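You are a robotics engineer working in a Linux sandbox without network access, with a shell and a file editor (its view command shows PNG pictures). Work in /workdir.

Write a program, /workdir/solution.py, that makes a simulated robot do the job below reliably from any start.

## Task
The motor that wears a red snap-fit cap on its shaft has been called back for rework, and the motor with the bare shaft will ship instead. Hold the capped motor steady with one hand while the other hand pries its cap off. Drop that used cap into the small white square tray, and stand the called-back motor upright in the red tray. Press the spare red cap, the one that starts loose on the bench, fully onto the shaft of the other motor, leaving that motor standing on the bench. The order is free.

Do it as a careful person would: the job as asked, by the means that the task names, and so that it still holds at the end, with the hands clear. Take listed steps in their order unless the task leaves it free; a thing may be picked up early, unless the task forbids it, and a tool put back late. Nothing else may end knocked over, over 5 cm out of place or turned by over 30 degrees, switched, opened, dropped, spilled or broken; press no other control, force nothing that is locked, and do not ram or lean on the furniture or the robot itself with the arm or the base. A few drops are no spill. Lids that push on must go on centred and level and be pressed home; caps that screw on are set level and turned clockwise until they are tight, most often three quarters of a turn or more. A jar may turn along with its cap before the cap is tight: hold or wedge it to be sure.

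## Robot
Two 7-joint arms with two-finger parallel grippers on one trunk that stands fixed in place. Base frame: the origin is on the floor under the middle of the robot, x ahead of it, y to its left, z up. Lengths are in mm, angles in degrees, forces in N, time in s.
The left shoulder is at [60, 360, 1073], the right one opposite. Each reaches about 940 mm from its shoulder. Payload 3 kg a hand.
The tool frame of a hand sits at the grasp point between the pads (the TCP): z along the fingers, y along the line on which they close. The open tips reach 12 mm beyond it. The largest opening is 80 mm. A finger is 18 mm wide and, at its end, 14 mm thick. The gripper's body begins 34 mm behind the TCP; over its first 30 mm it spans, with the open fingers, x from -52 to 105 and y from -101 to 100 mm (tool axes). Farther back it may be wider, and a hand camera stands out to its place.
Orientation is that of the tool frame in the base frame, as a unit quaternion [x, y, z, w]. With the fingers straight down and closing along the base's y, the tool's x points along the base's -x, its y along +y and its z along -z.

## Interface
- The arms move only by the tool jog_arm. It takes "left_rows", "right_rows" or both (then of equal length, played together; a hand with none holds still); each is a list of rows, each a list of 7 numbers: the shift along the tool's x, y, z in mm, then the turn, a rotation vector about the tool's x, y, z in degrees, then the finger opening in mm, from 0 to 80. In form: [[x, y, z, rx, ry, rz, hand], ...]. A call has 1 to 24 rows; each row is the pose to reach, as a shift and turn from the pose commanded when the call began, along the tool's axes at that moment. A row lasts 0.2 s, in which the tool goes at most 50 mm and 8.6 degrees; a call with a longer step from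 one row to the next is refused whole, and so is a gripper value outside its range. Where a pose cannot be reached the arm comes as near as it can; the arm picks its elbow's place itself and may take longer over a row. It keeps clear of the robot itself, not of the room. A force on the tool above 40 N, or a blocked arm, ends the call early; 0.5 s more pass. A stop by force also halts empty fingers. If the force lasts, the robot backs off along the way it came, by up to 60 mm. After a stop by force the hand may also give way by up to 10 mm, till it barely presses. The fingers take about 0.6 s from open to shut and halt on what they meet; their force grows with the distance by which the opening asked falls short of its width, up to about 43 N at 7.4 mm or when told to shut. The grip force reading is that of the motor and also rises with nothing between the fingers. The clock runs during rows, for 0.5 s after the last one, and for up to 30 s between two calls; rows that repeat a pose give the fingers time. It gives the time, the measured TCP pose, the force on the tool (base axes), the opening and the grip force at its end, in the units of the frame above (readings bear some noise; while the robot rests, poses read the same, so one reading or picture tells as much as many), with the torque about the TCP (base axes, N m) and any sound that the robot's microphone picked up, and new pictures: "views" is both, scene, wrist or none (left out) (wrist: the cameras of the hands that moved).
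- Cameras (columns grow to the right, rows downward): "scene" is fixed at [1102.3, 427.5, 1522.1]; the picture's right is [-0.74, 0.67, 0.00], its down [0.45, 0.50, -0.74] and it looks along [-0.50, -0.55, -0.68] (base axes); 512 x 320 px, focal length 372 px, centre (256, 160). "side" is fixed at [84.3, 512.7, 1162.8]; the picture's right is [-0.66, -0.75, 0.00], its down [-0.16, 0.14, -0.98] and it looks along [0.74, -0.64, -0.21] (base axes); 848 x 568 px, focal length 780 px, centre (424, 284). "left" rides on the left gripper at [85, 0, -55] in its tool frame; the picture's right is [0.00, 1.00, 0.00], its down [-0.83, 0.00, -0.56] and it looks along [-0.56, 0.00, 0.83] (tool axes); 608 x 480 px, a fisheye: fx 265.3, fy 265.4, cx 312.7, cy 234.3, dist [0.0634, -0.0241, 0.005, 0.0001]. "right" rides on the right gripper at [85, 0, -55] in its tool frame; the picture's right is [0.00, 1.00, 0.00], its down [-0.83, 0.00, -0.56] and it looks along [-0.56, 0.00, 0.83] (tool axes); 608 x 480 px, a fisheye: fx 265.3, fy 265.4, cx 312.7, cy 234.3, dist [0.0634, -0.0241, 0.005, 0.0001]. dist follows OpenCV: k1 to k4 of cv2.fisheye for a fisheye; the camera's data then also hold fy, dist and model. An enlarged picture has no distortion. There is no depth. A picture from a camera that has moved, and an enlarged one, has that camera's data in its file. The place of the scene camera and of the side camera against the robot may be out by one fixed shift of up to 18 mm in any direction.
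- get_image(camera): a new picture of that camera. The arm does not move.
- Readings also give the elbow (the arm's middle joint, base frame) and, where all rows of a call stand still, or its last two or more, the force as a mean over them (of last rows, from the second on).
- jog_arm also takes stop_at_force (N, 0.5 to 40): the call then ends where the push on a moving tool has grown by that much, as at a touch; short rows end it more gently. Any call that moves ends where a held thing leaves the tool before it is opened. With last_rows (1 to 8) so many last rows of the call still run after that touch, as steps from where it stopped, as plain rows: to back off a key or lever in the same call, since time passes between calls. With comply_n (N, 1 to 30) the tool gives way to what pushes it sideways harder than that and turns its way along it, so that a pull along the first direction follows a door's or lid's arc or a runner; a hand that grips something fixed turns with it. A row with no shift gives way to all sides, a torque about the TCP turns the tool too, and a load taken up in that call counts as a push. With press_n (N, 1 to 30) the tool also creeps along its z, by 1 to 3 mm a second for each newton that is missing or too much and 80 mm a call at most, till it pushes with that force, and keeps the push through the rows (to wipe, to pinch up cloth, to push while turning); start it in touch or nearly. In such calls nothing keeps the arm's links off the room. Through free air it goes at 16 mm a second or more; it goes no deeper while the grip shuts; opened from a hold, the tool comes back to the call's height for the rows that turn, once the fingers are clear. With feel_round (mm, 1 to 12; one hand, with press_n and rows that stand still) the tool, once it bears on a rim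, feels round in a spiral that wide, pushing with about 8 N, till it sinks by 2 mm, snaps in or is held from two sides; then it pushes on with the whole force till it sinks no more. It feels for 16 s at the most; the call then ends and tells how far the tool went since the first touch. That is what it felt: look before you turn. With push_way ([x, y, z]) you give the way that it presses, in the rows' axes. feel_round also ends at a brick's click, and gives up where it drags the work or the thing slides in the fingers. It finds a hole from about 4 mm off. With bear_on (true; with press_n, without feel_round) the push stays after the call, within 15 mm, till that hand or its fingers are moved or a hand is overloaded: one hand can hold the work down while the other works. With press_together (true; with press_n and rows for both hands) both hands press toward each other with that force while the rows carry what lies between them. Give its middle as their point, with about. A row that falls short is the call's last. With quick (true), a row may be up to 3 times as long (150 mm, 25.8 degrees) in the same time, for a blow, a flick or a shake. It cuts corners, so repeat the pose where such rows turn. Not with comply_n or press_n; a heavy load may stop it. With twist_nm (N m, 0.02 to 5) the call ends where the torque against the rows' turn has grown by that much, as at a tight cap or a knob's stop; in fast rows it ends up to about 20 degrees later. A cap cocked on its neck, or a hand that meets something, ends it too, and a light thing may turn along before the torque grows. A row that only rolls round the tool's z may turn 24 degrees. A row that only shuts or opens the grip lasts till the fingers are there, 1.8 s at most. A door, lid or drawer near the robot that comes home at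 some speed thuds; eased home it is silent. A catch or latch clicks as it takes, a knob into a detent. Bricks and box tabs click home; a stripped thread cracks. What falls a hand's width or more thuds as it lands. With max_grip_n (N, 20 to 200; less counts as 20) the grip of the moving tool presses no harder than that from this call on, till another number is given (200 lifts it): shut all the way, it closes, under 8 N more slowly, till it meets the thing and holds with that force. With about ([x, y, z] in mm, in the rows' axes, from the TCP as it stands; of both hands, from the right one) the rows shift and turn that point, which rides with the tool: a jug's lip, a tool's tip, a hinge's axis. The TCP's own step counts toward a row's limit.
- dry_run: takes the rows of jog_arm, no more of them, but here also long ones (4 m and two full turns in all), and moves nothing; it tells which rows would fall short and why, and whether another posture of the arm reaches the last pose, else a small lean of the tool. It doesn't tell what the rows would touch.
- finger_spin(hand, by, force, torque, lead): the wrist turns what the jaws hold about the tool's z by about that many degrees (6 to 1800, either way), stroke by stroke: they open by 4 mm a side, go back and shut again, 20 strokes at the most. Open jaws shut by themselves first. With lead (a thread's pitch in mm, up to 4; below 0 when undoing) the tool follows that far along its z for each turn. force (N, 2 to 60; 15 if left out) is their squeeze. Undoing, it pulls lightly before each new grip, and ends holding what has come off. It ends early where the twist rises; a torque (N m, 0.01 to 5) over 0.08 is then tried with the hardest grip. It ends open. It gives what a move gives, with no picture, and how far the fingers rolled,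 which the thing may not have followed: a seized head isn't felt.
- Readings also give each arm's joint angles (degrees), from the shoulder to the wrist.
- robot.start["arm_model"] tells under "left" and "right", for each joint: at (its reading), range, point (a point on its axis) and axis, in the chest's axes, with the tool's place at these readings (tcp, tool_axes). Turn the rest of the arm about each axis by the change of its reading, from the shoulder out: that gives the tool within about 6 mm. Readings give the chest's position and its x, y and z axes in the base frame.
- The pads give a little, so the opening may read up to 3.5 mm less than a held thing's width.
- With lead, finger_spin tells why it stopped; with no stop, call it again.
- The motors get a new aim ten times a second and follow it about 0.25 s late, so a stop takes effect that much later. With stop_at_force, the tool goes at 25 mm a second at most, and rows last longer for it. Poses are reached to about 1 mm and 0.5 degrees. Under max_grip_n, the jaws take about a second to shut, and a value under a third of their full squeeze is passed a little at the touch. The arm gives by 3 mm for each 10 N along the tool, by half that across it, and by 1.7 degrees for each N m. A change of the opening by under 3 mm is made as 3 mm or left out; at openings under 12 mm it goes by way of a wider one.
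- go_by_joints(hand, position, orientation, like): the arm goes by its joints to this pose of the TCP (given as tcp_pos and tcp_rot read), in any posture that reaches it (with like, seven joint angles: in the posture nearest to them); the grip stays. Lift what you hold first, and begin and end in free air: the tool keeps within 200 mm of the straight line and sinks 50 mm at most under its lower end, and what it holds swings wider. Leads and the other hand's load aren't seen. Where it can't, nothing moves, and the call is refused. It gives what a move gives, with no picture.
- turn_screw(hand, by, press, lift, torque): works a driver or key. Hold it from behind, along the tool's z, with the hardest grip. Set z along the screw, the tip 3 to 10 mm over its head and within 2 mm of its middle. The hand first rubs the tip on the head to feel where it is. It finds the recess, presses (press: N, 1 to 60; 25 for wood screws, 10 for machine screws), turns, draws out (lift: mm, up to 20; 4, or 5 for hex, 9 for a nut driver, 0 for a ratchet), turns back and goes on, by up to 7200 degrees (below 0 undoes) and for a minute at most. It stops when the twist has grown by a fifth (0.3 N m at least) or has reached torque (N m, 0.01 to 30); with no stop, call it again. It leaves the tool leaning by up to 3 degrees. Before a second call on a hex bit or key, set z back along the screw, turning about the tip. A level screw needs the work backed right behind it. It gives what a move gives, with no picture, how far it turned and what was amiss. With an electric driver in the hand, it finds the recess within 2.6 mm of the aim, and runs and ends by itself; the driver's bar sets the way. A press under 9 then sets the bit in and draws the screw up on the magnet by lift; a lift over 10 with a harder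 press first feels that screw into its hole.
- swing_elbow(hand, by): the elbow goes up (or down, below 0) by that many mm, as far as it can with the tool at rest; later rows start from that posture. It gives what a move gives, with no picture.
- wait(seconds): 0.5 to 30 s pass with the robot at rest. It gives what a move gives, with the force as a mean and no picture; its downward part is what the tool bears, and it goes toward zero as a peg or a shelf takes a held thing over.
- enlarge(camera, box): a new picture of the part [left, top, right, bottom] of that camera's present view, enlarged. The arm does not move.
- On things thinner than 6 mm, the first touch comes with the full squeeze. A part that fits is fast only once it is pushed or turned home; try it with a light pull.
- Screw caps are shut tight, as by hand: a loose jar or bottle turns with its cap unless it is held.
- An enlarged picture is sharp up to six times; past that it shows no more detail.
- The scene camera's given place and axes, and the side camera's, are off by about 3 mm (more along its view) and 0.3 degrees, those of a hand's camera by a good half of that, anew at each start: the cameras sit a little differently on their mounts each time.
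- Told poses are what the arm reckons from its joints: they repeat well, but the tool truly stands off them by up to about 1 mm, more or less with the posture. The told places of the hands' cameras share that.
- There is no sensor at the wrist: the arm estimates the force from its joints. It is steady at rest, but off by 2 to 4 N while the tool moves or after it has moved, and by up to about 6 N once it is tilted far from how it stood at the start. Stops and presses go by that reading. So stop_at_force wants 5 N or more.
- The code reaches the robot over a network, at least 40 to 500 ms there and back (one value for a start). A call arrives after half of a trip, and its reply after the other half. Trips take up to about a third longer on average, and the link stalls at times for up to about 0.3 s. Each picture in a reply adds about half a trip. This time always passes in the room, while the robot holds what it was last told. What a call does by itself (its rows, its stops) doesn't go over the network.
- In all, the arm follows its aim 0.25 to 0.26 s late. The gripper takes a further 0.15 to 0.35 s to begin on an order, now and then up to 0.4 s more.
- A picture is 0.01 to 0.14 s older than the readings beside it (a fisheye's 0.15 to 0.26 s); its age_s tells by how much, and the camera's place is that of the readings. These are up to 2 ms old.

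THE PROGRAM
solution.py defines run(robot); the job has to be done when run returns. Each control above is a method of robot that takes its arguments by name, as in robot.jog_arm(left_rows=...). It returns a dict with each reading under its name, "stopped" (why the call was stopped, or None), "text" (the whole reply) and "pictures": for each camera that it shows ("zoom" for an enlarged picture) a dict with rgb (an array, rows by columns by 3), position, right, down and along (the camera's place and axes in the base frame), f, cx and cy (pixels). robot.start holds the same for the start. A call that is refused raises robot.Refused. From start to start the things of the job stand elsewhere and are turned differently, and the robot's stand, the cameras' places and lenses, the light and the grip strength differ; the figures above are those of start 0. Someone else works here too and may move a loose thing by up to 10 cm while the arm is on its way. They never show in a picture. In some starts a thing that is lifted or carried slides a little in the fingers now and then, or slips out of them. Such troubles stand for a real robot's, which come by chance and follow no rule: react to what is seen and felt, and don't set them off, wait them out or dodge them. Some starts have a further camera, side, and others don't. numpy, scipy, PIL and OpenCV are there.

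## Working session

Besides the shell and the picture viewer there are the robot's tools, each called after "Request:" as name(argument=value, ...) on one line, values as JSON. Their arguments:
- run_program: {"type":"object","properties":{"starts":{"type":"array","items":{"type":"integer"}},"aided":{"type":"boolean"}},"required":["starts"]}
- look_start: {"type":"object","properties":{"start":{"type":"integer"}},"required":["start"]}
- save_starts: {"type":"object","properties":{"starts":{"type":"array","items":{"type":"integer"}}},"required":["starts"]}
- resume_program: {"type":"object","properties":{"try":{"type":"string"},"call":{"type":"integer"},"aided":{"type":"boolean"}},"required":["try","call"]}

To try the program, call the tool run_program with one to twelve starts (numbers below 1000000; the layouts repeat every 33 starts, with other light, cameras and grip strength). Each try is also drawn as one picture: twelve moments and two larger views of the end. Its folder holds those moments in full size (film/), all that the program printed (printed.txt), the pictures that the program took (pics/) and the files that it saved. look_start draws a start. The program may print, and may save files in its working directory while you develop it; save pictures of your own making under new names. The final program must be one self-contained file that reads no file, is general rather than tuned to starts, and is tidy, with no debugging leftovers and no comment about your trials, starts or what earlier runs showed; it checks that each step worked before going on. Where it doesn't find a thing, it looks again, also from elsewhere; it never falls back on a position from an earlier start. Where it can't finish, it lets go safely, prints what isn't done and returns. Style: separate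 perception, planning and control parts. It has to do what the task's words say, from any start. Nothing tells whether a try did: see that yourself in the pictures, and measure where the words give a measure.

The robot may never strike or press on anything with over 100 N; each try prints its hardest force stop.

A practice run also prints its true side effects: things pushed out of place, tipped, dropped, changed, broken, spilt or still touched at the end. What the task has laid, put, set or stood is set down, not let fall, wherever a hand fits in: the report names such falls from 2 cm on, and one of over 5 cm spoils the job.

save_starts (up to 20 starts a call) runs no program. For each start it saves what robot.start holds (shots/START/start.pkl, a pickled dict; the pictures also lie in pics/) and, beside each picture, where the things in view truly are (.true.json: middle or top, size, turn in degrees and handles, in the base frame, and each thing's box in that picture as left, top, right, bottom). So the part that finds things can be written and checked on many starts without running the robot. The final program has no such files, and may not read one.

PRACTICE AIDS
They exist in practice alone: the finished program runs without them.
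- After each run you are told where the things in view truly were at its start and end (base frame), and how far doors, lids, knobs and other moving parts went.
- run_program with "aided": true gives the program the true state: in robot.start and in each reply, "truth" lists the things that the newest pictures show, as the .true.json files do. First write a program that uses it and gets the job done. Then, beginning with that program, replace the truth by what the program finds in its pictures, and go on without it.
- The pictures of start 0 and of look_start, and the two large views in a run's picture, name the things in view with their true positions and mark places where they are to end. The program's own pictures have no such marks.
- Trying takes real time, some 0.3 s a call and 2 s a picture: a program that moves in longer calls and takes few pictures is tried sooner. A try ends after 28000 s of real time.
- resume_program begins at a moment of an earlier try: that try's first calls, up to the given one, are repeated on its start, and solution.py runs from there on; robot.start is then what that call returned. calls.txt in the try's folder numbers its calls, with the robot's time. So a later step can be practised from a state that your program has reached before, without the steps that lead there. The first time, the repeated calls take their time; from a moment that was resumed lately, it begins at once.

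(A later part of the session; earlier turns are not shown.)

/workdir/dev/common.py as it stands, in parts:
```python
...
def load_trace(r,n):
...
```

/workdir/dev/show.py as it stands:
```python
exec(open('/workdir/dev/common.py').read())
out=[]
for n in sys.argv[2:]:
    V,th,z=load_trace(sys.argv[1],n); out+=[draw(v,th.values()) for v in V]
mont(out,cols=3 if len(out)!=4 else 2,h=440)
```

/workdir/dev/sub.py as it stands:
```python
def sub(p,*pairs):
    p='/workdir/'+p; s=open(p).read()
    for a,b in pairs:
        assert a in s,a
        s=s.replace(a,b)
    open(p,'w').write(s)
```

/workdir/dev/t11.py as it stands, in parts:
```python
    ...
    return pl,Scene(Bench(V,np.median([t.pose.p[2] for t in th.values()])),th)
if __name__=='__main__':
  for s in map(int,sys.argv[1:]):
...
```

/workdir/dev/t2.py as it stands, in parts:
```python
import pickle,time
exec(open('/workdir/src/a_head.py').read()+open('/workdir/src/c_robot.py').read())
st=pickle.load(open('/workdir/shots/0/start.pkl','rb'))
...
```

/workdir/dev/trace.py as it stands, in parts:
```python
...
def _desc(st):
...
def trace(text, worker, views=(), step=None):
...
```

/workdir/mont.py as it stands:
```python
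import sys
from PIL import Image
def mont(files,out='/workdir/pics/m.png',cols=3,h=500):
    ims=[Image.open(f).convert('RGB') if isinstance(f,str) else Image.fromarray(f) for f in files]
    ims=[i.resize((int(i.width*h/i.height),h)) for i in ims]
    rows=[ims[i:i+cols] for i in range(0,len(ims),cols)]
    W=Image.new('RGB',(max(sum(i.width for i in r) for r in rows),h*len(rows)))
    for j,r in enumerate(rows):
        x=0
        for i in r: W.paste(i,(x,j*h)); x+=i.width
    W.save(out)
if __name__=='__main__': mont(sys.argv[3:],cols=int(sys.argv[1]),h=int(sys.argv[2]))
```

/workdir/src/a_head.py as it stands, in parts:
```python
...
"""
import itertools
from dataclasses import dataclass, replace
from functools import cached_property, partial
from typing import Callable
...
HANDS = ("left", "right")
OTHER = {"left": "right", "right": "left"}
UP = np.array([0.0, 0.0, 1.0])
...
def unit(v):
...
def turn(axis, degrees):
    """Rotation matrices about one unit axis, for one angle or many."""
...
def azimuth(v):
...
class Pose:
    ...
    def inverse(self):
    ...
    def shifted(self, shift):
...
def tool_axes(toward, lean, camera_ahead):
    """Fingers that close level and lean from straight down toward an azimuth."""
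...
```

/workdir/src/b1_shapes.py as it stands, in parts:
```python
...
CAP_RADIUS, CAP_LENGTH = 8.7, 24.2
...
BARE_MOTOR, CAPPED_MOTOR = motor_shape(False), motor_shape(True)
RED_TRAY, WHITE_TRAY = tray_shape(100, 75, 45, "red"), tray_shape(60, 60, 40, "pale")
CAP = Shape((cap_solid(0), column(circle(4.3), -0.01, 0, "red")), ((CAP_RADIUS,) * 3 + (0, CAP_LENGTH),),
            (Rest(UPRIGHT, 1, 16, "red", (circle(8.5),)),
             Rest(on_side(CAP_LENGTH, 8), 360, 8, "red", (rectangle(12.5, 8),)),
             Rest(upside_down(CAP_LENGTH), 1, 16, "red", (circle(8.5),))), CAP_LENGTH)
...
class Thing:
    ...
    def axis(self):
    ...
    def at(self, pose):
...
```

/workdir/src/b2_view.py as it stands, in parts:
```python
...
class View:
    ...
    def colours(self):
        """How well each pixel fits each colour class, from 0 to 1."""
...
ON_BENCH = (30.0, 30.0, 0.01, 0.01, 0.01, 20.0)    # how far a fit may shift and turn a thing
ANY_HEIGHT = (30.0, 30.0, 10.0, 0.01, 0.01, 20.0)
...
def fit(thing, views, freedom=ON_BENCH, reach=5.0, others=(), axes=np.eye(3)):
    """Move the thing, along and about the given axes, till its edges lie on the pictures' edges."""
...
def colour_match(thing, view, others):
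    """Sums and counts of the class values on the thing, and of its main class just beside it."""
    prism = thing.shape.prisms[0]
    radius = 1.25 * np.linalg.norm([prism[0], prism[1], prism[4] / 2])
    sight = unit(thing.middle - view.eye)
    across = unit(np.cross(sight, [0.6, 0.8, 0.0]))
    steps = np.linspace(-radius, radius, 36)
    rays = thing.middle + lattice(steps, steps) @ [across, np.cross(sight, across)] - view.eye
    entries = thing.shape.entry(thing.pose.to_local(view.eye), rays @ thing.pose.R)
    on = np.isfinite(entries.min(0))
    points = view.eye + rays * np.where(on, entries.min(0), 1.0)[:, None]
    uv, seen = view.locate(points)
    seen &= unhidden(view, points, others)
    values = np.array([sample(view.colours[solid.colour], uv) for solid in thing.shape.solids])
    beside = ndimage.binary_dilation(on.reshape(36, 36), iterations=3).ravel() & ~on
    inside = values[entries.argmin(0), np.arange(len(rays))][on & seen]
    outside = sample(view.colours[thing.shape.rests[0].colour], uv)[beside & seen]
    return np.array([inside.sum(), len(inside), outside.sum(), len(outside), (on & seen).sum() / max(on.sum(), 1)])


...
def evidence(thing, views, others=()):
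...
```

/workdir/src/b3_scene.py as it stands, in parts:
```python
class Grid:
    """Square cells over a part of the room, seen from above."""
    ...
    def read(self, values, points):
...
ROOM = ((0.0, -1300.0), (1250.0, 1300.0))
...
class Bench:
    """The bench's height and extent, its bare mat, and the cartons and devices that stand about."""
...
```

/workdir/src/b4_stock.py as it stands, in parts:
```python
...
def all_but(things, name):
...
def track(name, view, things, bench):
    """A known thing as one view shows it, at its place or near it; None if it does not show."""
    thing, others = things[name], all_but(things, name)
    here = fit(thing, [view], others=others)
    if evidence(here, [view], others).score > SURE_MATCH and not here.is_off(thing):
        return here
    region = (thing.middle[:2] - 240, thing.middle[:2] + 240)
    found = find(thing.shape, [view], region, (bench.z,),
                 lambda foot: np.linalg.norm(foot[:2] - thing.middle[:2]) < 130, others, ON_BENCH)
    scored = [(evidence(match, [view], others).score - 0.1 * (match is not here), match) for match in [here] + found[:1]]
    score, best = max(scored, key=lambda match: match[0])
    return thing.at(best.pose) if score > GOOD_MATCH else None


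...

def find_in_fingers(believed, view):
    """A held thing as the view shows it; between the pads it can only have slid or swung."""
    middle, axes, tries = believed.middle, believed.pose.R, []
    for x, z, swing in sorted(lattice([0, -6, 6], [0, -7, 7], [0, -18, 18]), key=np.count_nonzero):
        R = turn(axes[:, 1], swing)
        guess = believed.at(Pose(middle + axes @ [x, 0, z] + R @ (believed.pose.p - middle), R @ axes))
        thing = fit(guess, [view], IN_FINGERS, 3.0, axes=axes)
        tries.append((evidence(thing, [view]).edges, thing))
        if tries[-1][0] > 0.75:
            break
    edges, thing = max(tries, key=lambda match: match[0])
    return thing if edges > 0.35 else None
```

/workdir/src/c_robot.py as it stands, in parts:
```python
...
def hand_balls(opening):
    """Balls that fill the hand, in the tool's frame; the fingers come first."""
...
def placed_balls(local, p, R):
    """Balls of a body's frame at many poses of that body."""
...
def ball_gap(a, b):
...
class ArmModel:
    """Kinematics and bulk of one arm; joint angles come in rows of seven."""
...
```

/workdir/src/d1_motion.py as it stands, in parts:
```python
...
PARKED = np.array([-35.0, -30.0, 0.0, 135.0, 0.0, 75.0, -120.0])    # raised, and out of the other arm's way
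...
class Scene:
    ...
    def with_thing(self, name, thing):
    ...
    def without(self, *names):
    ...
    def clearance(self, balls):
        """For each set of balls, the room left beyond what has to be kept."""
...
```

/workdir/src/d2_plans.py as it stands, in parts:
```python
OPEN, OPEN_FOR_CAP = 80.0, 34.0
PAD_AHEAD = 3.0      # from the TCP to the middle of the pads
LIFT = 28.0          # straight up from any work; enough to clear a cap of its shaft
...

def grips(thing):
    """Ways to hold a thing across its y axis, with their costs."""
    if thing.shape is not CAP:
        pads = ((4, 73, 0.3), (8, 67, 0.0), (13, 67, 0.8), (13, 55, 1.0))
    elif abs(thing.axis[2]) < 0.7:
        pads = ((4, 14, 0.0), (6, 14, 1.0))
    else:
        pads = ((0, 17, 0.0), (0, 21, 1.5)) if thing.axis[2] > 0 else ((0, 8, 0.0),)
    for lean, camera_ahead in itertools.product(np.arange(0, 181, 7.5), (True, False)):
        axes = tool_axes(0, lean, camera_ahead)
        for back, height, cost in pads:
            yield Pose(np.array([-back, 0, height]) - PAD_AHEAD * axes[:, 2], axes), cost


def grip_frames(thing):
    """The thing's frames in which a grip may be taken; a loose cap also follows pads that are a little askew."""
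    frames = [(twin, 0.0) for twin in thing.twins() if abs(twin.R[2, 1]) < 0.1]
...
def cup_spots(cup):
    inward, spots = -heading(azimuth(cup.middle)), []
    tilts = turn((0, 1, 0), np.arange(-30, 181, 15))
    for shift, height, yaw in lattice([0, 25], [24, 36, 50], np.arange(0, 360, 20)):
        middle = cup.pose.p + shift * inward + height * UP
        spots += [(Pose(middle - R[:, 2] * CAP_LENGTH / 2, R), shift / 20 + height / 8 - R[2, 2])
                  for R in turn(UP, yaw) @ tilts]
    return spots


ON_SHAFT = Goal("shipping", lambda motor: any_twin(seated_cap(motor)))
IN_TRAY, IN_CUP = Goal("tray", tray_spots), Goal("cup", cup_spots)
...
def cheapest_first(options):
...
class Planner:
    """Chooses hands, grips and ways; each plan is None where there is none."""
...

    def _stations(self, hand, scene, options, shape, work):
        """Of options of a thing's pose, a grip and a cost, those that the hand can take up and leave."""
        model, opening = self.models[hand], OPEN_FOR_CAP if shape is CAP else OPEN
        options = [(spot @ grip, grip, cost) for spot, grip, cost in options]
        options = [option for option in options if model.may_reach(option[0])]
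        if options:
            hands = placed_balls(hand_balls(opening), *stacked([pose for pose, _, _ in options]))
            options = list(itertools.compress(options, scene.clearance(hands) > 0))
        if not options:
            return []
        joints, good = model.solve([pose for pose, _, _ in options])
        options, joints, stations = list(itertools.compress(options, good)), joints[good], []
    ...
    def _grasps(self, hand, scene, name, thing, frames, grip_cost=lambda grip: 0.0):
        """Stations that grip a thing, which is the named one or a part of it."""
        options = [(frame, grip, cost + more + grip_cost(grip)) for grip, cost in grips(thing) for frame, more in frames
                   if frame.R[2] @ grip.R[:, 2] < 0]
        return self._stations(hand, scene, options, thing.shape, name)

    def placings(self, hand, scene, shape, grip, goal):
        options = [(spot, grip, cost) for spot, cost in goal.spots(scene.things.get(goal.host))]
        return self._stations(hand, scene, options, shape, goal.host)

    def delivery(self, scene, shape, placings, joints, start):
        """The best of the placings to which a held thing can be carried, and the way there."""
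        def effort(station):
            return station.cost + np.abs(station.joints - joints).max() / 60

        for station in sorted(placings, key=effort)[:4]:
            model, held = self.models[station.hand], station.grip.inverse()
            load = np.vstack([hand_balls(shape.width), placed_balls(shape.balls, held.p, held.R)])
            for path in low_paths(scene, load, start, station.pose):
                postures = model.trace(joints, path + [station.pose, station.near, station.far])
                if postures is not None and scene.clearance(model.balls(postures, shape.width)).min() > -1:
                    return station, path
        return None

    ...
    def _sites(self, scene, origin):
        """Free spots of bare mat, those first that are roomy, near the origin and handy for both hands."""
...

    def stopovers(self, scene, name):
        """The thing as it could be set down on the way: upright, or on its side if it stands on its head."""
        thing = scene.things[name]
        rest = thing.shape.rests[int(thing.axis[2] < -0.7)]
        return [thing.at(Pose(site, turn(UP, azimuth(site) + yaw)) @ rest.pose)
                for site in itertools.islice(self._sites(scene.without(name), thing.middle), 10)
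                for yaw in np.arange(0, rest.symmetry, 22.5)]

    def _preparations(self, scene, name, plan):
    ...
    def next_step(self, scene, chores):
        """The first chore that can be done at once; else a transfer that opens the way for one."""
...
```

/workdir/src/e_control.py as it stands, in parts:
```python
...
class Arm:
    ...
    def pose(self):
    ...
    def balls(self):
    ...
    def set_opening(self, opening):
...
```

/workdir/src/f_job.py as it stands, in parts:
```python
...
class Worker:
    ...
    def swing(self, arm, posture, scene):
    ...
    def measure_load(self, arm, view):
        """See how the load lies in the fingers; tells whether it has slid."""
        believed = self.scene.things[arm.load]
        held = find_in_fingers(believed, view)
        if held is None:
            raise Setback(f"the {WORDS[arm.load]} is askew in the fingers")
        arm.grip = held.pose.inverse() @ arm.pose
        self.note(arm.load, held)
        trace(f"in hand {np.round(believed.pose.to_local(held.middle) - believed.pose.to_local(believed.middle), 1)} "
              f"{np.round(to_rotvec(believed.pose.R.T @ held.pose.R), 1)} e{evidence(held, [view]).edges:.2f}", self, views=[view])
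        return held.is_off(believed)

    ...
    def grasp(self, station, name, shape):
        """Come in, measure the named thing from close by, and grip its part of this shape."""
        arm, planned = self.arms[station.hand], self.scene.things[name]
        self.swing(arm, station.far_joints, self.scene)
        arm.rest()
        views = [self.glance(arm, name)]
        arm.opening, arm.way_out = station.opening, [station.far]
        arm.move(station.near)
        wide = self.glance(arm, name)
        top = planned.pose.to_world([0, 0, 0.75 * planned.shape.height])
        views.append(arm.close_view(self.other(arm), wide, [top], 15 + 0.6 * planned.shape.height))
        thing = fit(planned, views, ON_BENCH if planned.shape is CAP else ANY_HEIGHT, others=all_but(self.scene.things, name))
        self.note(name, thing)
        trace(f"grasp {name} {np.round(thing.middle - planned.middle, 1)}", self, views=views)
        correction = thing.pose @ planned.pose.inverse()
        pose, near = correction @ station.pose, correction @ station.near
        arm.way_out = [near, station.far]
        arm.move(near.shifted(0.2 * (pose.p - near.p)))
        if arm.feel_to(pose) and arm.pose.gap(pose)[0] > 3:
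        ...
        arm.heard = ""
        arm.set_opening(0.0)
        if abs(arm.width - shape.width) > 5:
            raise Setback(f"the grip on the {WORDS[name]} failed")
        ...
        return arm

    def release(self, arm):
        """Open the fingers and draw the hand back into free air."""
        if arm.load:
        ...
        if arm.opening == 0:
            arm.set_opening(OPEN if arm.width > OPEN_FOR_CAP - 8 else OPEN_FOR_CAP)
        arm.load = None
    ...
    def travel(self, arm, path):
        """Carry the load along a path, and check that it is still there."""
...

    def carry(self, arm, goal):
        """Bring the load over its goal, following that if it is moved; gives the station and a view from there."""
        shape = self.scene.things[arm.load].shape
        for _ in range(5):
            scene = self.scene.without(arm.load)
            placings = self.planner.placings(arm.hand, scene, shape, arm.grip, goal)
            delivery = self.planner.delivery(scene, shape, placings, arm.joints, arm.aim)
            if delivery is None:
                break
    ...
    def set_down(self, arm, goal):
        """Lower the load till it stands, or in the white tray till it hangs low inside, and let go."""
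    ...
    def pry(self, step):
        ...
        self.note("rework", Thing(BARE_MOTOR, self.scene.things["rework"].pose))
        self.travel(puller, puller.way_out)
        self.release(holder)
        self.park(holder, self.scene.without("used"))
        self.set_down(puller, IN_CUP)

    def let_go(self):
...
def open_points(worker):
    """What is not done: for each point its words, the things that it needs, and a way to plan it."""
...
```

```bash
cd /workdir && ls runs | tail -12; cat runs/011_start99/log.txt | cut -c1-260; echo; cat runs/011_start106/log.txt | cut -c1-260
```

```text
009_start5
009_start7
009_start8
010_start30
011_start100
011_start101
011_start102
011_start103
011_start104
011_start105
011_start106
011_start99
1 t45 survey z800.8 n8 tray[859  37 819] shipping[659  44 838] rework*[855 176 844] cup[ 831 -357  818] spare[ 886 -122  811]
2 t45 step spare->shipping r [ 885. -123.  818.] az60 lean38A h17 c3.8
3 t61 grasp spare [-0.2  0.8  0. ]
4 t76 in hand [-0.3  0.2 -2. ] [ 0.  -0.2 -0. ] e0.90
5 t78 in hand [0.6 0.2 1.8] [-0.   0.2  0. ] e0.98
6 t78 aim
7 t82 insert [0. 0.] True [ 0.4  0.3 21.4] [ 0.   0.8 -2.1]
8 t85 insert [0.7 0. ] True [ 0.2 -0.  21.6] [-0.4  1.7 -2.5]
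9 t90 insert [0.4 0.6] False [-0.8 -0.4  2.2] [-2.3  0.4  2.4]
10 t98 pressed [-0.9 -0.4  0.8] [-0.4  3.4 -1.2] snap
11 t101 step rework->None l [845. 179. 871.] az-20 lean37B h67 c1.3
12 t142 lost rework
13 t142 SETBACK lost sight of the called-back motor
14 t173 survey z800.8 n6 tray[859  37 818] shipping*[658  44 837] rework*[855 177 844] cup[ 831 -357  817]
15 t173 step rework->None l [841. 182. 859.] az-21 lean52A h55 c9.8
16 t215 grasp rework [ 0.3 -0.2 -2.4]
17 t236 in hand [ 0.4  0.4 -1. ] [ 0.1 -0.3  0. ] e0.97
18 t240 set down True [-0.6  0.2 -2.6] [ 0.  -0.9 -7.4]
19 t245 step pry l [ 678. -137.  867.] az-125 lean45A h67 c3.3 / r [ 668. -152.  907.] az65 lean83A h17 c1.1
20 t262 grasp rework [ 0.2 -0.8 -0.2]
21 t279 grasp rework [-0.7  1.8  1.1]
22 t290 pulled 15.4 pop [-0.9  0.4 -2.7] [-2.7  3.9 -1. ]
23 t306 SETBACK stopped in row 11 (right hand): the held thing left the tool; the commanded pose is now the measured one
24 t403 survey z800.8 n12 tray[859  37 819] shipping*[658  44 838] rework[ 670 -150  840] cup[ 832 -357  817]
25 t403 step rework->tray l [ 662. -145.  867.] az-35 lean30B h67 c1.2
26 t429 grasp rework [-0.3  0.6  0.8]
27 t446 in hand [ 1.   0.7 -0.1] [-0.3 -0.7 -0. ] e0.89
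28 t454 set down True [-0.2 -0.1  1.9] [-1.2 -1.1 -7.2]
29 t458 step
30 t556 survey z800.8 n12 tray[859  37 819] shipping*[659  44 838] cup[ 831 -357  817] rework[858  37 847]
31 t556 step

1 t50 survey z802.5 n8 tray[894 163 824] shipping[776  19 845] rework*[724 187 844] cup[ 816 -135  822] spare[873 -10 816]
2 t50 step pry l [715. 200. 871.] az-55 lean67A h67 c2.4 / r [724. 184. 912.] az95 lean60A h17 c1.7
3 t71 grasp rework [-0.2 -0.7  1. ]
4 t92 grasp rework [-1.9  0.8  1.4]
5 t105 pulled 15.1 pop [ 0.9 -1.8 -0.7] [-2.5  3.4  0.6]
6 t128 in hand [-0.   0.2 -0.2] [-0.  -0.4  0. ] e0.87
7 t133 set down False [-0.5 -0.2  0.5] [0.3 0.3 2.2]
8 t137 step rework->tray l [717. 195. 873.] az-54 lean30B h67 c1.1
9 t152 grasp rework [-0.  -0.9 -0.5]
10 t167 in hand [ 0.8 -0.6  0. ] [ 0.1 -0.6 -0. ] e0.90
11 t173 set down True [-0.7  0.5  1.8] [-1.5  0.8 -4.2]
12 t178 step shipping->None l [767.  17. 873.] az9 lean30A h67 c1.1
13 t213 moved used [  1.   9. -12.]
14 t213 step shipping->None l [767.  17. 873.] az9 lean30A h67 c1.1
15 t248 grasp shipping [-0.5  0.5  0.1]
16 t262 in hand [0.1 0.2 0.2] [-0.  -0.4  0. ] e0.93
17 t267 set down True [-0.4 -0.4  1.2] [-1.6 -0.3 -5.9]
18 t271 step spare->shipping r [872. -10. 827.] az20 lean30A h21 c6.7
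19 t287 grasp spare [-0.6  0.8  0. ]
20 t299 SETBACK stopped in row 11 (right hand): the held thing left the tool; the commanded pose is now the measured one
21 t333 survey z802.5 n6 tray[893 163 824] shipping[671  49 845] rework[895 163 849] cup[ 816 -135  822] used~[ 816 -126  814] spare~[810 -48 812]
22 t333 step
```

```bash
cd /workdir && export OMP_NUM_THREADS=1 && python dev/show.py 99 12 && cp pics/m.png pics/m99.png; for s in 99 104 105 106; do echo == $s; grep -n -B3 "held thing left" runs/011_start$s/calls.txt | cut -c1-330; done; head -c 1500 runs/011_start99/calls.txt; ls runs/011_start99
```

```text
== 99
== 104
== 105
== 106
1 3.8 s go_by_joints
2 6.3 s go_by_joints
3 9.3 s go_by_joints
4 12.3 s go_by_joints
5 13.5 s wait
6 13.6 s get_image
7 15.7 s go_by_joints
8 16.8 s wait
9 16.9 s get_image
10 18.7 s go_by_joints
11 21.1 s go_by_joints
12 24.0 s go_by_joints
13 25.1 s wait
14 25.3 s get_image
15 27.4 s go_by_joints
16 28.5 s wait
17 28.6 s get_image
18 30.7 s go_by_joints
19 31.8 s wait
20 31.9 s get_image
21 43.8 s go_by_joints
22 44.9 s wait
23 45.0 s get_image
24 51.6 s go_by_joints
25 54.6 s go_by_joints
26 57.6 s go_by_joints
27 58.8 s wait
28 58.9 s get_image
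29 61.0 s jog_arm
30 61.1 s get_image
31 61.4 s enlarge
32 62.6 s jog_arm
33 67.2 s jog_arm
34 68.8 s jog_arm
35 72.8 s jog_arm
36 72.9 s get_image
37 76.3 s jog_arm
38 76.4 s get_image
39 76.8 s enlarge
40 78.2 s jog_arm
41 78.3 s get_image
42 78.7 s enlarge
43 80.2 s jog_arm
44 82.0 s jog_arm
45 83.3 s jog_arm
46 85.0 s jog_arm
47 86.2 s jog_arm
48 90.3 s jog_arm
49 91.5 s jog_arm
50 92.7 s jog_arm
51 93.9 s jog_arm
52 95.1 s jog_arm
53 96.3 s jog_arm
54 97.5 s jog_arm
55 98.9 s jog_arm
56 101.3 s jog_arm
57 130.5 s go_by_joints
58 133.6 s go_by_joints
59 136.4 s go_by_joints
60 138.6 s go_by_joints
61 139.7 s wait
62 139.8 s get_image
63 141.9 s jog_arm
64 142.0 s get_image
65 144.8 s jog_arm
66 147.6 s go_by_joints
67 149.8 s go_by_joints
68 152.0 s go_by_joints
69 153.1 s wait
70 153.2 s get_image
71 155.2 s go_by_joints
72 156.3 s wait
73 156.4 s get_image
74 158.9 s go_by_joints
75 160.8 s go_by_joints
76 163.0 s go_by_jointcalls.txt
film
film.png
log.txt
pics
printed.txt
solution.py
v1.pkl
v12.pkl
v14.pkl
v16.pkl
v17.pkl
v20.pkl
v21.pkl
v24.pkl
v26.pkl
v27.pkl
v3.pkl
v30.pkl
v4.pkl
v5.pkl
v6.pkl
```

View /workdir/pics/m99.png

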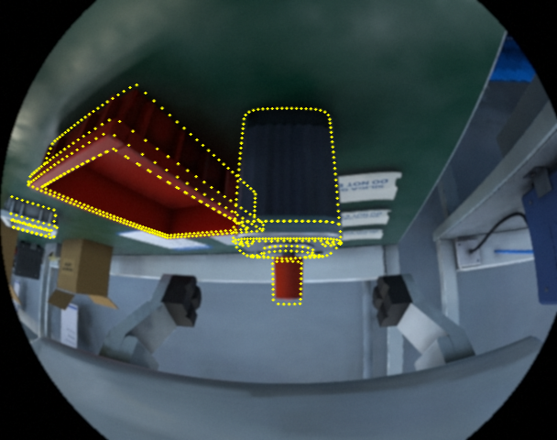

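```bash
cd /workdir && export OMP_NUM_THREADS=1 && cat > /tmp/a.py <<'E'
exec(open('/workdir/dev/common.py').read())
V,th,z=load_trace(99,12); v=V[0]
t=th['rework']; o=all_but(th,'rework')
print(evidence(t,[v],o), colour_match(t,v,o))
h=fit(t,[v],others=o); print(h.middle-t.middle, evidence(h,[v],o))
print(v._white)
mont([v.rgb.astype(np.uint8)]+[np.dstack([(v.colours[c]*255).astype(np.uint8)]*3) for c in ('green','dark','pale')],cols=2,h=400)
E
python /tmp/a.py; for s in 104 105; do cat runs/011_start$s/log.txt | cut -c1-200; done
```

```text
Evidence(edges=np.float64(0.3560895792158353), colour=np.float64(0.3883694923728877), seen=np.float64(1.0)) [267.86 393.   102.21 244.     1.  ]
[-4.45  3.11 -0.  ] Evidence(edges=np.float64(0.46965775711235264), colour=np.float64(0.3826360458814742), seen=np.float64(1.0))
[ 78.  94. 109.]
1 t46 survey z792.1 n8 tray[841 133 815] rework*[723  93 835] shipping[ 647 -243  833] cup[ 880 -367  810] spare[865 -34 805]
2 t46 step spare->shipping r [865. -36. 812.] az70 lean45A h17 c3.4
3 t63 grasp spare [-1.  -0.3  0. ]
4 t79 in hand [0.6 0.1 0.5] [ 0.  -0.2  0. ] e0.94
5 t82 in hand [-0.2 -0.3  0.8] [ 0.1 -0.4  0. ] e0.98
6 t82 aim
7 t89 insert [0. 0.] True [0.5 0.1 3.2] [0.6 0.8 2. ]
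8 t96 pressed [ 0.3 -0.2  1.8] [0.1 0.6 2.2] snap
9 t101 step pry l [722. 104. 861.] az-81 lean67A h67 c1.6 / r [723.  90. 902.] az89 lean68A h17 c1.2
10 t118 grasp rework [-0.8 -2.8 -0.1]
11 t137 grasp rework [-1.4  0.5  1.4]
12 t149 pulled 15.6 pop [ 0.  -1.2  0.4] [ 2.9  1.6 -0.2]
13 t152 SETBACK stopped in row 8 (right hand): the held thing left the tool; the commanded pose is now the measured one
14 t196 survey z792.1 n6 tray[841 133 815] rework[723  93 835] shipping*[ 648 -242  834] cup[ 881 -367  812] used[697  41 805]
15 t196 step used->cup r [696.  39. 812.] az80 lean45A h17 c2.1
16 t217 grasp used [-1.6 -0.5  0. ]
17 t231 SETBACK stopped in row 22 (right hand): the held thing left the tool; the commanded pose is now the measured one
18 t268 survey z792.1 n6 tray[841 133 814] shipping*[ 648 -242  834] cup[ 881 -367  812] rework[686 164 835] used[ 818 -193  804]
19 t268 step used->cup r [ 817. -193.  812.] az-30 lean8B h17 c1.2
20 t291 grasp used [-2.7 -0.9  0. ]
21 t304 in hand [ 0.8  0.5 -0.1] [-0.  -0.2 -0. ] e0.93
22 t309 set down False [0.2 0.  0.2] [-0.4 -0.8  0.8]
23 t313 step rework->tray l [688. 155. 862.] az101 lean30A h67 c1.1
24 t332 grasp rework [-1.7 -0.1 -0.6]
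25 t343 SETBACK stopped in row 5 (left hand): the held thing left the tool; the commanded pose is now the measured one
26 t380 survey z792.1 n6 tray[841 133 814] shipping*[ 648 -242  834] cup[ 881 -367  812] rework[684 164 834] used[ 885 -372  808]
27 t380 step rework->tray l [675. 162. 862.] az12 lean30A h67 c1.1
28 t404 grasp rework [-0.5 -0.1 -1.4]
29 t418 in hand [0.7 2.  1.1] [-0.1  0.2 -0. ] e0.95
30 t424 set down True [-0.5 -0.2 -0.1] [-0.8 -0.8 -6.3]
31 t428 step
32 t457 survey z792.1 n6 tray[841 133 814] shipping*[ 647 -242  834] cup[ 881 -367  812] used[ 885 -372  808] rework[841 133 838]
33 t457 step
1 t48 survey z805.6 n8 tray[847 -62 828] rework*[736 130 847] shipping[ 631 -153  848] cup[ 788 -396  826] spare[ 850 -233  819]
2 t48 step spare->shipping r [ 849. -235.  826.] az60 lean38A h17 c2.8
3 t66 grasp spare [-0.8  0.5  0. ]
4 t80 SETBACK stopped in row 3 (right hand): the held thing left the tool; the commanded pose is now the measured one
5 t118 survey z805.6 n6 tray[847 -62 829] rework*[736 128 848] shipping[ 631 -153  849] cup[ 788 -396  826] spare[ 747 -195  819]
6 t118 step spare->shipping r [ 747. -197.  827.] az100 lean37A h17 c1.7
7 t139 grasp spare [-1.   0.7  0. ]
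8 t152 in hand [ 0.9 -0.1 -0.4] [ 0. -0. -0.] e0.92
9 t155 in hand [ 0.  -0.4  0.1] [ 0.1 -0.2  0. ] e0.98
10 t155 aim
11 t162 insert [0. 0.] False [-0.   0.1  1.6] [-0.3  0.4  3.6]
12 t169 pressed [-0.4  0.6  0.5] [0.3 0.  1.6] snap
13 t173 step pry l [739. 139. 874.] az-105 lean67A h67 c1.2 / r [735. 126. 916.] az75 lean68A h17 c1.3
14 t190 grasp rework [-1.1  0.1  0.2]
15 t209 grasp rework [-1.   1.4  0.8]
16 t222 pulled 15.9 pop [ 0.4 -1.8  0.8] [-0.3  1.1 -1.3]
17 t248 in hand [-0.3 -0.3 -0. ] [-0.  1.  0.] e0.91
18 t254 set down False [ 0.4  0.  -0.1] [-1.  -0.2  1. ]
19 t258 step rework->tray l [738. 140. 876.] az-106 lean45A h67 c1.0
20 t276 grasp rework [-0.9 -0.4 -0.9]
21 t290 in hand [-0.6 -0.4 -5.5] [ 0.   0.7 -0.1] e0.96
22 t297 set down True [-1.2  0.8  0. ] [ 1.9  0.6 -6.2]
23 t301 step
24 t338 survey z805.6 n6 tray[847 -62 829] rework[845 -37 853] shipping*[ 632 -153  849] cup[ 788 -396  826] used~[ 802 -405  818]
25 t338 step
```

View /workdir/pics/m.png

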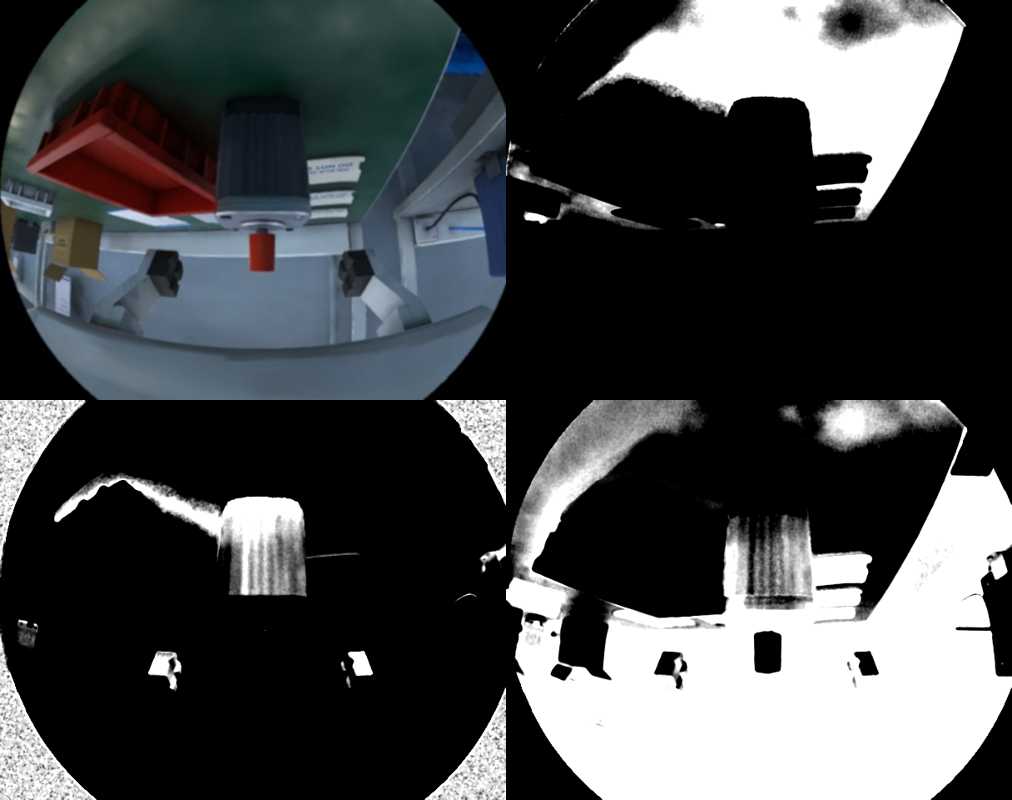

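```bash
cd /workdir && export OMP_NUM_THREADS=1 && cat > /tmp/a.py <<'E'
exec(open('/workdir/dev/common.py').read())
V,th,z=load_trace(99,12); v=V[0]
t=th['rework']; o=all_but(th,'rework')
for fr in (ON_BENCH,ANY_HEIGHT):
  h=fit(t,[v],fr,others=o); print(h.middle-t.middle, evidence(h,[v],o), unit(t.middle-v.eye))
import re
for d in sorted(glob.glob('/workdir/runs/011_*')):
  for l in open(d+'/log.txt'):
    m=re.match(r'(\d+) t\d+ grasp (\w+)',l)
    if m:
      V,th,z=load_trace(os.path.basename(d),m[1]); v=V[0]; t=th[m[2]]; o=all_but(th,m[2]); e=evidence(t,[v],o); c=colour_match(t,v,o)
      print(d[-8:],m[1],m[2],f'e{e.edges:.2f} in{c[0]/c[1]:.2f} out{c[2]/max(c[3],1):.2f} seen{e.seen:.2f} score{e.score:.2f} steep{-unit(t.middle-v.eye)[2]:.2f}',v._white)
E
python /tmp/a.py; ls dev
```

```text
[-4.45  3.11 -0.  ] Evidence(edges=np.float64(0.46965775711235264), colour=np.float64(0.3826360458814742), seen=np.float64(1.0)) [ 0.86 -0.31 -0.42]
[ 1.11  0.57 -3.18] Evidence(edges=np.float64(0.7942324363018046), colour=np.float64(0.41301746166146824), seen=np.float64(1.0)) [ 0.86 -0.31 -0.42]
start100 3 spare e0.97 in0.90 out0.02 seen1.00 score0.87 steep0.99 [180. 193. 195.]
start100 13 rework e0.77 in0.91 out0.41 seen1.00 score0.48 steep0.68 [111. 125. 132.]
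start100 17 rework e0.87 in0.92 out0.05 seen1.00 score0.77 steep0.93 [218. 227. 230.]
start100 18 rework e0.87 in0.91 out0.01 seen0.89 score0.78 steep0.95 [211. 231. 239.]
start100 23 rework e0.95 in0.98 out0.04 seen1.00 score0.90 steep1.00 [210. 231. 237.]
start101 3 spare e0.95 in0.96 out0.11 seen1.00 score0.84 steep0.99 [163. 156. 146.]
start101 10 rework e0.87 in0.92 out0.13 seen1.00 score0.72 steep0.88 [200. 195. 190.]
start101 11 rework e0.88 in0.93 out0.03 seen1.00 score0.80 steep0.98 [231. 226. 219.]
start101 18 rework e0.94 in0.97 out0.12 seen1.00 score0.83 steep0.99 [201. 198. 195.]
start102 3 spare e0.93 in0.92 out0.05 seen1.00 score0.83 steep0.99 [140. 144. 140.]
start102 10 rework e0.81 in0.89 out0.18 seen1.00 score0.62 steep0.92 [182. 186. 184.]
start102 11 rework e0.91 in0.94 out0.03 seen0.94 score0.84 steep0.97 [177. 184. 183.]
start102 16 rework e0.91 in0.95 out0.14 seen1.00 score0.78 steep0.98 [184. 191. 190.]
start103 3 spare e0.96 in0.85 out0.02 seen1.00 score0.80 steep0.99 [201. 204. 214.]
start103 10 rework e0.94 in0.94 out0.05 seen1.00 score0.85 steep1.00 [165. 171. 182.]
start103 14 rework e0.84 in0.91 out0.02 seen1.00 score0.75 steep0.88 [194. 218. 232.]
start103 15 rework e0.90 in0.90 out0.03 seen1.00 score0.79 steep0.98 [171. 176. 187.]
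start103 22 rework e0.96 in0.97 out0.05 seen1.00 score0.90 steep0.99 [213. 218. 229.]
start104 3 spare e0.95 in0.96 out0.13 seen1.00 score0.82 steep0.98 [224. 215. 227.]
start104 10 rework e0.85 in0.92 out0.03 seen1.00 score0.77 steep0.92 [215. 212. 219.]
start104 11 rework e0.88 in0.88 out0.02 seen0.95 score0.76 steep0.95 [210. 202. 216.]
start104 16 used e0.94 in0.94 out0.14 seen1.00 score0.80 steep0.98 [202. 195. 207.]
start104 20 used e0.96 in0.98 out0.11 seen1.00 score0.86 steep0.86 [140. 140. 149.]
start104 24 rework e0.90 in0.98 out0.10 seen1.00 score0.82 steep0.99 [208. 206. 218.]
start104 28 rework e0.94 in0.98 out0.05 seen1.00 score0.88 steep1.00 [190. 188. 197.]
start105 3 spare e0.98 in0.93 out0.05 seen1.00 score0.89 steep0.99 [174. 185. 198.]
start105 7 spare e0.83 in0.96 out0.13 seen1.00 score0.72 steep0.99 [202. 217. 232.]
start105 14 rework e0.88 in0.91 out0.04 seen1.00 score0.78 steep0.94 [190. 204. 203.]
start105 15 rework e0.84 in0.93 out0.04 seen0.96 score0.75 steep0.94 [201. 214. 227.]
start105 20 rework e0.94 in0.95 out0.02 seen1.00 score0.88 steep0.99 [185. 199. 197.]
start106 3 rework e0.84 in0.85 out0.02 seen1.00 score0.70 steep0.91 [188. 193. 203.]
start106 4 rework e0.92 in0.90 out0.03 seen0.99 score0.81 steep0.97 [205. 202. 193.]
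start106 9 rework e0.88 in0.87 out0.18 seen1.00 score0.66 steep0.74 [ 92. 101. 109.]
start106 15 shipping e0.96 in0.98 out0.14 seen1.00 score0.85 steep1.00 [164. 170. 178.]
start106 19 spare e0.98 in0.93 out0.05 seen1.00 score0.88 steep1.00 [147. 143. 135.]
_start99 3 spare e0.96 in0.96 out0.07 seen1.00 score0.87 steep0.99 [138. 136. 152.]
_start99 16 rework e0.81 in0.92 out0.13 seen1.00 score0.67 steep0.95 [146. 155. 162.]
_start99 20 rework e0.88 in0.93 out0.18 seen1.00 score0.71 steep0.98 [196. 211. 227.]
_start99 21 rework e0.69 in0.90 out0.01 seen0.88 score0.62 steep0.90 [171. 165. 182.]
_start99 26 rework e0.82 in0.87 out0.13 seen1.00 score0.65 steep0.72 [ 81.  97. 115.]
base0.py
cache.py
col.py
common.py
e1.py
e2.py
e3.py
e4.py
e5.py
grid.py
kin0.py
show.py
sub.py
t1.py
t10.py
t11.py
t12.py
t13.py
t14.py
t15.py
t16.py
t2.py
t3.py
t4.py
t5.py
t6.py
t7.py
t8.py
t9.py
trace.py
```

```bash
cd /workdir && export OMP_NUM_THREADS=1 && cat > /tmp/e.py <<'E'
exec(open('/workdir/dev/sub.py').read())
sub('src/b2_view.py',
("""    beside = ndimage.binary_dilation(on.reshape(36, 36), iterations=3).ravel() & ~on
""","""    beside = ndimage.binary_dilation(on.reshape(36, 36), iterations=3).ravel() & ~on
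    beside &= (points + 200 * unit(rays))[:, 2] < thing.middle[2] - prism[0]    # not the far background
"""))
sub('src/b4_stock.py',
("""    scored = [(evidence(match, [view], others).score - 0.1 * (match is not here), match) for match in [here] + found[:1]]
""","""    nearby = [here, fit(thing, [view], ANY_HEIGHT, others=others)]
    scored = [(evidence(match, [view], others).score - 0.1 * (match in found), match) for match in nearby + found[:1]]
"""),
("""def find_in_fingers(believed, view):
    \"\"\"A held thing as the view shows it; between the pads it can only have slid or swung.\"\"\"
    middle, axes, tries = believed.middle, believed.pose.R, []
""","""def find_in_fingers(believed, view, axes):
    \"\"\"A held thing as the view shows it; between the pads of a tool with these axes it can only slide or swing.\"\"\"
    middle, tries = believed.middle, []
"""),
("R @ (believed.pose.p - middle), R @ axes))","R @ (believed.pose.p - middle), R @ believed.pose.R))"))
sub('src/d2_plans.py',
("""OPEN, OPEN_FOR_CAP = 80.0, 34.0
""","""OPEN = 80.0
"""),
("""def grips(thing):
    \"\"\"Ways to hold a thing across its y axis, with their costs.\"\"\"
""","""def held_width(shape, grip):
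    return shape.height if abs(grip.R[2, 1]) > 0.7 else shape.width


def opening_for(width):
    return min(width + 17, OPEN) if width < 50 else OPEN


def grips(thing):
    \"\"\"Ways to hold a thing across its y axis, and a lying cap also by its ends, with their costs.\"\"\"
    lying_cap = thing.shape is CAP and abs(thing.axis[2]) < 0.7
"""),
("    elif abs(thing.axis[2]) < 0.7:\n","    elif lying_cap:\n"),
("""            yield Pose(np.array([-back, 0, height]) - PAD_AHEAD * axes[:, 2], axes), cost
""","""            yield Pose(np.array([-back, 0, height]) - PAD_AHEAD * axes[:, 2], axes), cost
        for toward in (-90, 90) if lying_cap and lean <= 45 else ():
            axes = turn((0, 1, 0), -90) @ tool_axes(toward, lean, camera_ahead)
            yield Pose(np.array([-6, 0, CAP_LENGTH / 2]) - PAD_AHEAD * axes[:, 2], axes), 3.0
"""),
("""        model, opening = self.models[hand], OPEN_FOR_CAP if shape is CAP else OPEN
""","""        model = self.models[hand]
"""),
("def _stations(self, hand, scene, options, shape, work):","def _stations(self, hand, scene, options, opening, work):"),
("""        options = [(frame, grip, cost + more + grip_cost(grip)) for grip, cost in grips(thing) for frame, more in frames
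                   if frame.R[2] @ grip.R[:, 2] < 0]
        return self._stations(hand, scene, options, thing.shape, name)
""","""        options = defaultdict(list)
        for grip, cost in grips(thing):
            options[opening_for(held_width(thing.shape, grip))] += [
                (frame, grip, cost + more + grip_cost(grip)) for frame, more in frames if frame.R[2] @ grip.R[:, 2] < 0]
        return cheapest_first(station for opening in options
                              for station in self._stations(hand, scene, options[opening], opening, name))
"""),
("return self._stations(hand, scene, options, shape, goal.host)","return self._stations(hand, scene, options, opening_for(held_width(shape, grip)), goal.host)"),
("""    tilts = turn((0, 1, 0), np.arange(-30, 181, 15))
""","""    tilts = np.vstack([turn((0, 1, 0), np.arange(-30, 181, 15)), turn((0, 1, 0), 90) @ turn(UP, [-40, -20, 20, 40])])
"""),
("""    def delivery(self, scene, shape, placings, joints, start):
""","""    def delivery(self, scene, shape, placings, joints, start, other_arm=None):
"""),
("""            load = np.vstack([hand_balls(shape.width), placed_balls(shape.balls, held.p, held.R)])
""","""            width = held_width(shape, station.grip)
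            load = np.vstack([hand_balls(width), placed_balls(shape.balls, held.p, held.R)])
"""),
("""                if postures is not None and scene.clearance(model.balls(postures, shape.width)).min() > -1:
                    return station, path
""","""                if postures is None:
                    continue
                arm = np.vstack(model.balls(postures, width))
                if scene.clearance(arm) > -1 and (other_arm is None or ball_gap(arm, other_arm) > 9):
                    return station, path
"""),
("""    def stopovers(self, scene, name):
        \"\"\"The thing as it could be set down on the way: upright, or on its side if it stands on its head.\"\"\"
        thing = scene.things[name]
        rest = thing.shape.rests[int(thing.axis[2] < -0.7)]
        return [thing.at(Pose(site, turn(UP, azimuth(site) + yaw)) @ rest.pose)
                for site in itertools.islice(self._sites(scene.without(name), thing.middle), 10)
                for yaw in np.arange(0, rest.symmetry, 22.5)]
""","""    def stopovers(self, scene, name):
        \"\"\"The thing as it could be set down on the way: upright, or also on its side if it has fallen over.\"\"\"
        thing = scene.things[name]
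        sites = list(itertools.islice(self._sites(scene.without(name), thing.middle), 10))
        return [thing.at(Pose(site, turn(UP, azimuth(site) + yaw)) @ rest.pose)
                for rest in thing.shape.rests[:1 if thing.upright else 2] for site in sites
                for yaw in np.arange(0, rest.symmetry, max(rest.symmetry / 8, 22.5))]
"""))
sub('src/a_head.py',("import itertools\n","import itertools\nfrom collections import defaultdict\n"))
sub('src/f_job.py',
("held = find_in_fingers(believed, view)","held = find_in_fingers(believed, view, arm.pose.R)"),
("abs(arm.width - shape.width) > 5","abs(arm.width - held_width(shape, station.grip)) > 5"),
("arm.set_opening(OPEN if arm.width > OPEN_FOR_CAP - 8 else OPEN_FOR_CAP)","arm.set_opening(opening_for(arm.width))"),
("""        shape = self.scene.things[arm.load].shape
        for _ in range(5):
            scene = self.scene.without(arm.load)
            placings = self.planner.placings(arm.hand, scene, shape, arm.grip, goal)
            delivery = self.planner.delivery(scene, shape, placings, arm.joints, arm.aim)
""","""        for _ in range(5):
            delivery = self.delivery(arm, goal)
"""),
("""    def carry(self, arm, goal):
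""","""    def delivery(self, arm, goal):
        scene, shape = self.scene.without(arm.load), self.scene.things[arm.load].shape
        placings = self.planner.placings(arm.hand, scene, shape, arm.grip, goal)
        return self.planner.delivery(scene, shape, placings, arm.joints, arm.aim, self.other(arm).balls)

    def carry(self, arm, goal):
"""),
("""        self.travel(puller, puller.way_out)
        self.release(holder)
        self.park(holder, self.scene.without("used"))
        self.set_down(puller, IN_CUP)
""","""        if self.delivery(puller, IN_CUP) is None:
            self.travel(puller, puller.way_out)
            self.release(holder)
            self.park(holder, self.scene.without("used"))
        self.set_down(puller, IN_CUP)
        self.park(puller, self.scene)
        self.release(holder)
"""))
E
python /tmp/e.py
cat > dev/cache.py <<'E'
exec(open('/workdir/dev/t11.py').read().split("if __name__")[0])
SH=[BARE_MOTOR,CAPPED_MOTOR,RED_TRAY,WHITE_TRAY,CAP]
_setup=setup
def setup(s,n=1):
    f=f'/tmp/scene{s}.pkl' if n==1 else f'/tmp/scene{s}_{n}.pkl'
    if not os.path.exists(f):
        if s<33: pl,sc=_setup(s)
        else:
            V,th,z=load_trace(s,n); sc=Scene(Bench(V,z),th)
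        sc.bench._to_foreign
        pickle.dump(({k:v for k,v in sc.bench.__dict__.items() if k not in('views','grid')},{n:(SH.index(t.shape),t.pose.p,t.pose.R) for n,t in sc.things.items()}),open(f,'wb'))
    d,th=pickle.load(open(f,'rb')); b=Bench.__new__(Bench); b.__dict__.update(d); b.grid=Grid(*ROOM,b.CELL)
    st=pickle.load(open(f'/workdir/shots/{s if s<33 else 0}/start.pkl','rb'))
    return Planner({h:ArmModel(st,h) for h in HANDS}),Scene(b,{n:Thing(SH[i],Pose(p,R)) for n,(i,p,R) in th.items()})
E
cat > dev/t15.py <<'E'
exec(open('/workdir/dev/cache.py').read())
exec(open('/workdir/dev/trace.py').read())
class W: pass
def play(s,pl,sc,steps=8,until=None):
    w=W(); w.planner=pl; w.scene=sc; w.pressed_home=True; w.fallen=set(); line=f'start {s}:'
    for k in range(steps):
        th=w.scene.things; t=time.time()
        ch=[(name, plan) for _, (name, *hosts), plan in open_points(w) if name in th and all(h in th and th[h].upright for h in hosts)]
        st=pl.next_step(w.scene,ch)
        if st is None: break
        other=None
        if isinstance(st,Pry):
            w.scene=w.scene.with_thing('rework',Thing(BARE_MOTOR,th['rework'].pose)); g=st.pull; name,goal,shape,start,q='used',IN_CUP,CAP,g.pose.shifted(LIFT*UP),g.joints; line+='\n  pry '+_desc(st.hold)+' /'; other=st.hold.sweep[0]
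        else: g=st.grasp; name,goal,shape,start,q=st.name,st.goal,th[st.name].shape,g.pose,g.joints; line+='\n  '+name
        sc=w.scene.without(name); P=pl.placings(g.hand,sc,shape,g.grip,goal); d=pl.delivery(sc,shape,P,q,start,other)
        if d is None and other is not None: line+=' VIA FAR'; d=pl.delivery(sc,shape,P,g.far_joints,g.far)
        if d is None: line+=' NO DELIVERY'; break
        park=pl.models[OTHER[g.hand]].balls(PARKED,80)[0]; gap=min(ball_gap(np.vstack(x.sweep),park) for x in (g,d[0]))
        line+=f' {_desc(g)} o{g.opening:.0f} -> {goal.host} {_desc(d[0])} top{max(p.p[2] for p in d[1])-sc.bench.z:.0f} {time.time()-t:.0f}s'+(f' PARKGAP {gap:.0f}' if gap<60 else '')
        w.scene=sc.with_thing('shipping',Thing(CAPPED_MOTOR,th['shipping'].pose)) if goal is ON_SHAFT else sc.with_thing(name,Thing(shape,d[0].pose@g.grip.inverse()))
    ok=not list(open_points(w))
    return ok,line+('' if ok else f'\n  UNDONE {time.time()-t:.0f}s')
if __name__=='__main__':
  for s in sys.argv[1:]: print(play(s,*setup(*map(int,s.split('_'))))[1],flush=True)
E
(python dev/t15.py 106_21 0 4 5 7 8 18 20 21 > /tmp/o1 & python dev/t15.py 27 30 32 100 101 102 105 > /tmp/o2; wait); head -4 /tmp/o1; cat /tmp/o1 /tmp/o2 | grep -E "start|pry|UNDONE" | cut -c1-220
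```

```text
start 106_21:
  spare l [810. -48. 821.] az-57 lean23B h14 c4.1 o34 -> None l [671. -70. 819.] az39 lean23B h14 c2.6 top106 50s
  spare l [672. -69. 819.] az-141 lean8B h14 c8.7 o34 -> shipping l [669.  40. 908.] az77 lean83A h14 c1.4 top154 1s
start 0:
start 106_21:
start 0:
  pry l [ 713. -105.  867.] az-100 lean52A h67 c3.3 / VIA FAR r [ 710. -123.  907.] az80 lean75A h17 c1.2 o34 -> cup r [ 828. -356.  826.] az-105 lean0A h17 c4.1 top211 3s
start 4:
  pry r [670. 249. 863.] az89 lean68A h67 c1.4 / l [670. 263. 905.] az-81 lean60A h17 c0.9 o34 -> cup l [888. 239. 834.] az-40 lean30B h17 c7.8 top250 1s
start 5:
  pry l [721. 102. 861.] az-81 lean67A h67 c1.6 / r [723.  88. 903.] az89 lean68A h17 c1.2 o34 -> cup r [ 877. -362.  831.] az-60 lean38B h17 c8.5 top226 1s
start 7:
  pry l [714. 200. 871.] az-54 lean67A h67 c2.4 / r [724. 185. 913.] az96 lean60A h17 c1.7 o34 -> cup r [ 811. -134.  831.] az-166 lean0B h17 c4.0 top154 4s
start 8:
  pry l [597. 268. 870.] az-134 lean75A h67 c1.3 / r [588. 258. 913.] az66 lean45B h17 c1.2 o34 -> cup r [ 644. -416.  835.] az-20 lean15B h17 c4.0 top226 1s
start 18:
  pry l [ 650. -259.  873.] az-90 lean68A h67 c1.4 / r [ 650. -273.  915.] az90 lean60A h17 c1.0 o34 -> cup r [ 398. -921.  851.] az-140 lean45A h17 c5.4 top154 2s
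start 20:
  pry l [757. 246. 867.] az-117 lean60A h67 c1.6 / VIA FAR r [751. 234. 908.] az63 lean68B h17 c2.0 o34 -> cup r [ 608. -406.  829.] az20 lean23B h17 c4.8 top226 2s
start 21:
  pry r [578. 389. 864.] az80 lean68A h67 c2.5 / l [580. 403. 906.] az-100 lean60A h17 c1.0 o34 -> cup l [730. 405. 827.] az-100 lean15A h17 c4.6 top154 2s
start 27:
  pry l [691. 305. 858.] az-124 lean60A h67 c1.7 / VIA FAR r [684. 294. 899.] az56 lean67B h17 c1.9 o34 -> cup r [ 917. -116.  846.] az20 lean38B h17 c8.6 top218 2s
start 30:
  pry l [740. 161. 868.] az-77 lean82A h67 c2.1 / r [742. 147. 910.] az83 lean68A h17 c1.3 o34 -> cup r [ 595. -498.  829.] az-40 lean7B h17 c4.2 top154 1s
start 32:
  pry l [737. 220. 872.] az-74 lean75A h67 c1.3 / r [740. 207. 914.] az86 lean60A h17 c1.7 o34 -> cup r [ 895. -408.  843.] az-60 lean30B h17 c6.8 top166 1s
start 100:
  pry l [728. 131. 874.] az-81 lean68A h67 c1.2 / r [730. 117. 916.] az89 lean68A h17 c1.1 o34 -> cup r [ 812. -353.  835.] az140 lean8A h17 c3.7 top154 1s
start 101:
  pry l [670. 190. 867.] az-63 lean75A h67 c1.4 / r [675. 178. 910.] az107 lean53A h17 c1.5 o34 -> cup r [ 729. -180.  831.] az140 lean8A h17 c3.3 top166 3s
start 102:
  pry l [685.  93. 857.] az-66 lean67A h67 c1.6 / r [691.  80. 899.] az114 lean60A h17 c1.5 o34 -> cup r [ 627. -322.  819.] az160 lean15A h17 c3.3 top154 3s
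start 105:
  pry l [739. 140. 873.] az-105 lean67A h67 c1.2 / r [735. 127. 914.] az75 lean68A h17 c1.3 o34 -> cup r [ 785. -393.  835.] az140 lean8A h17 c3.5 top154 1s
```

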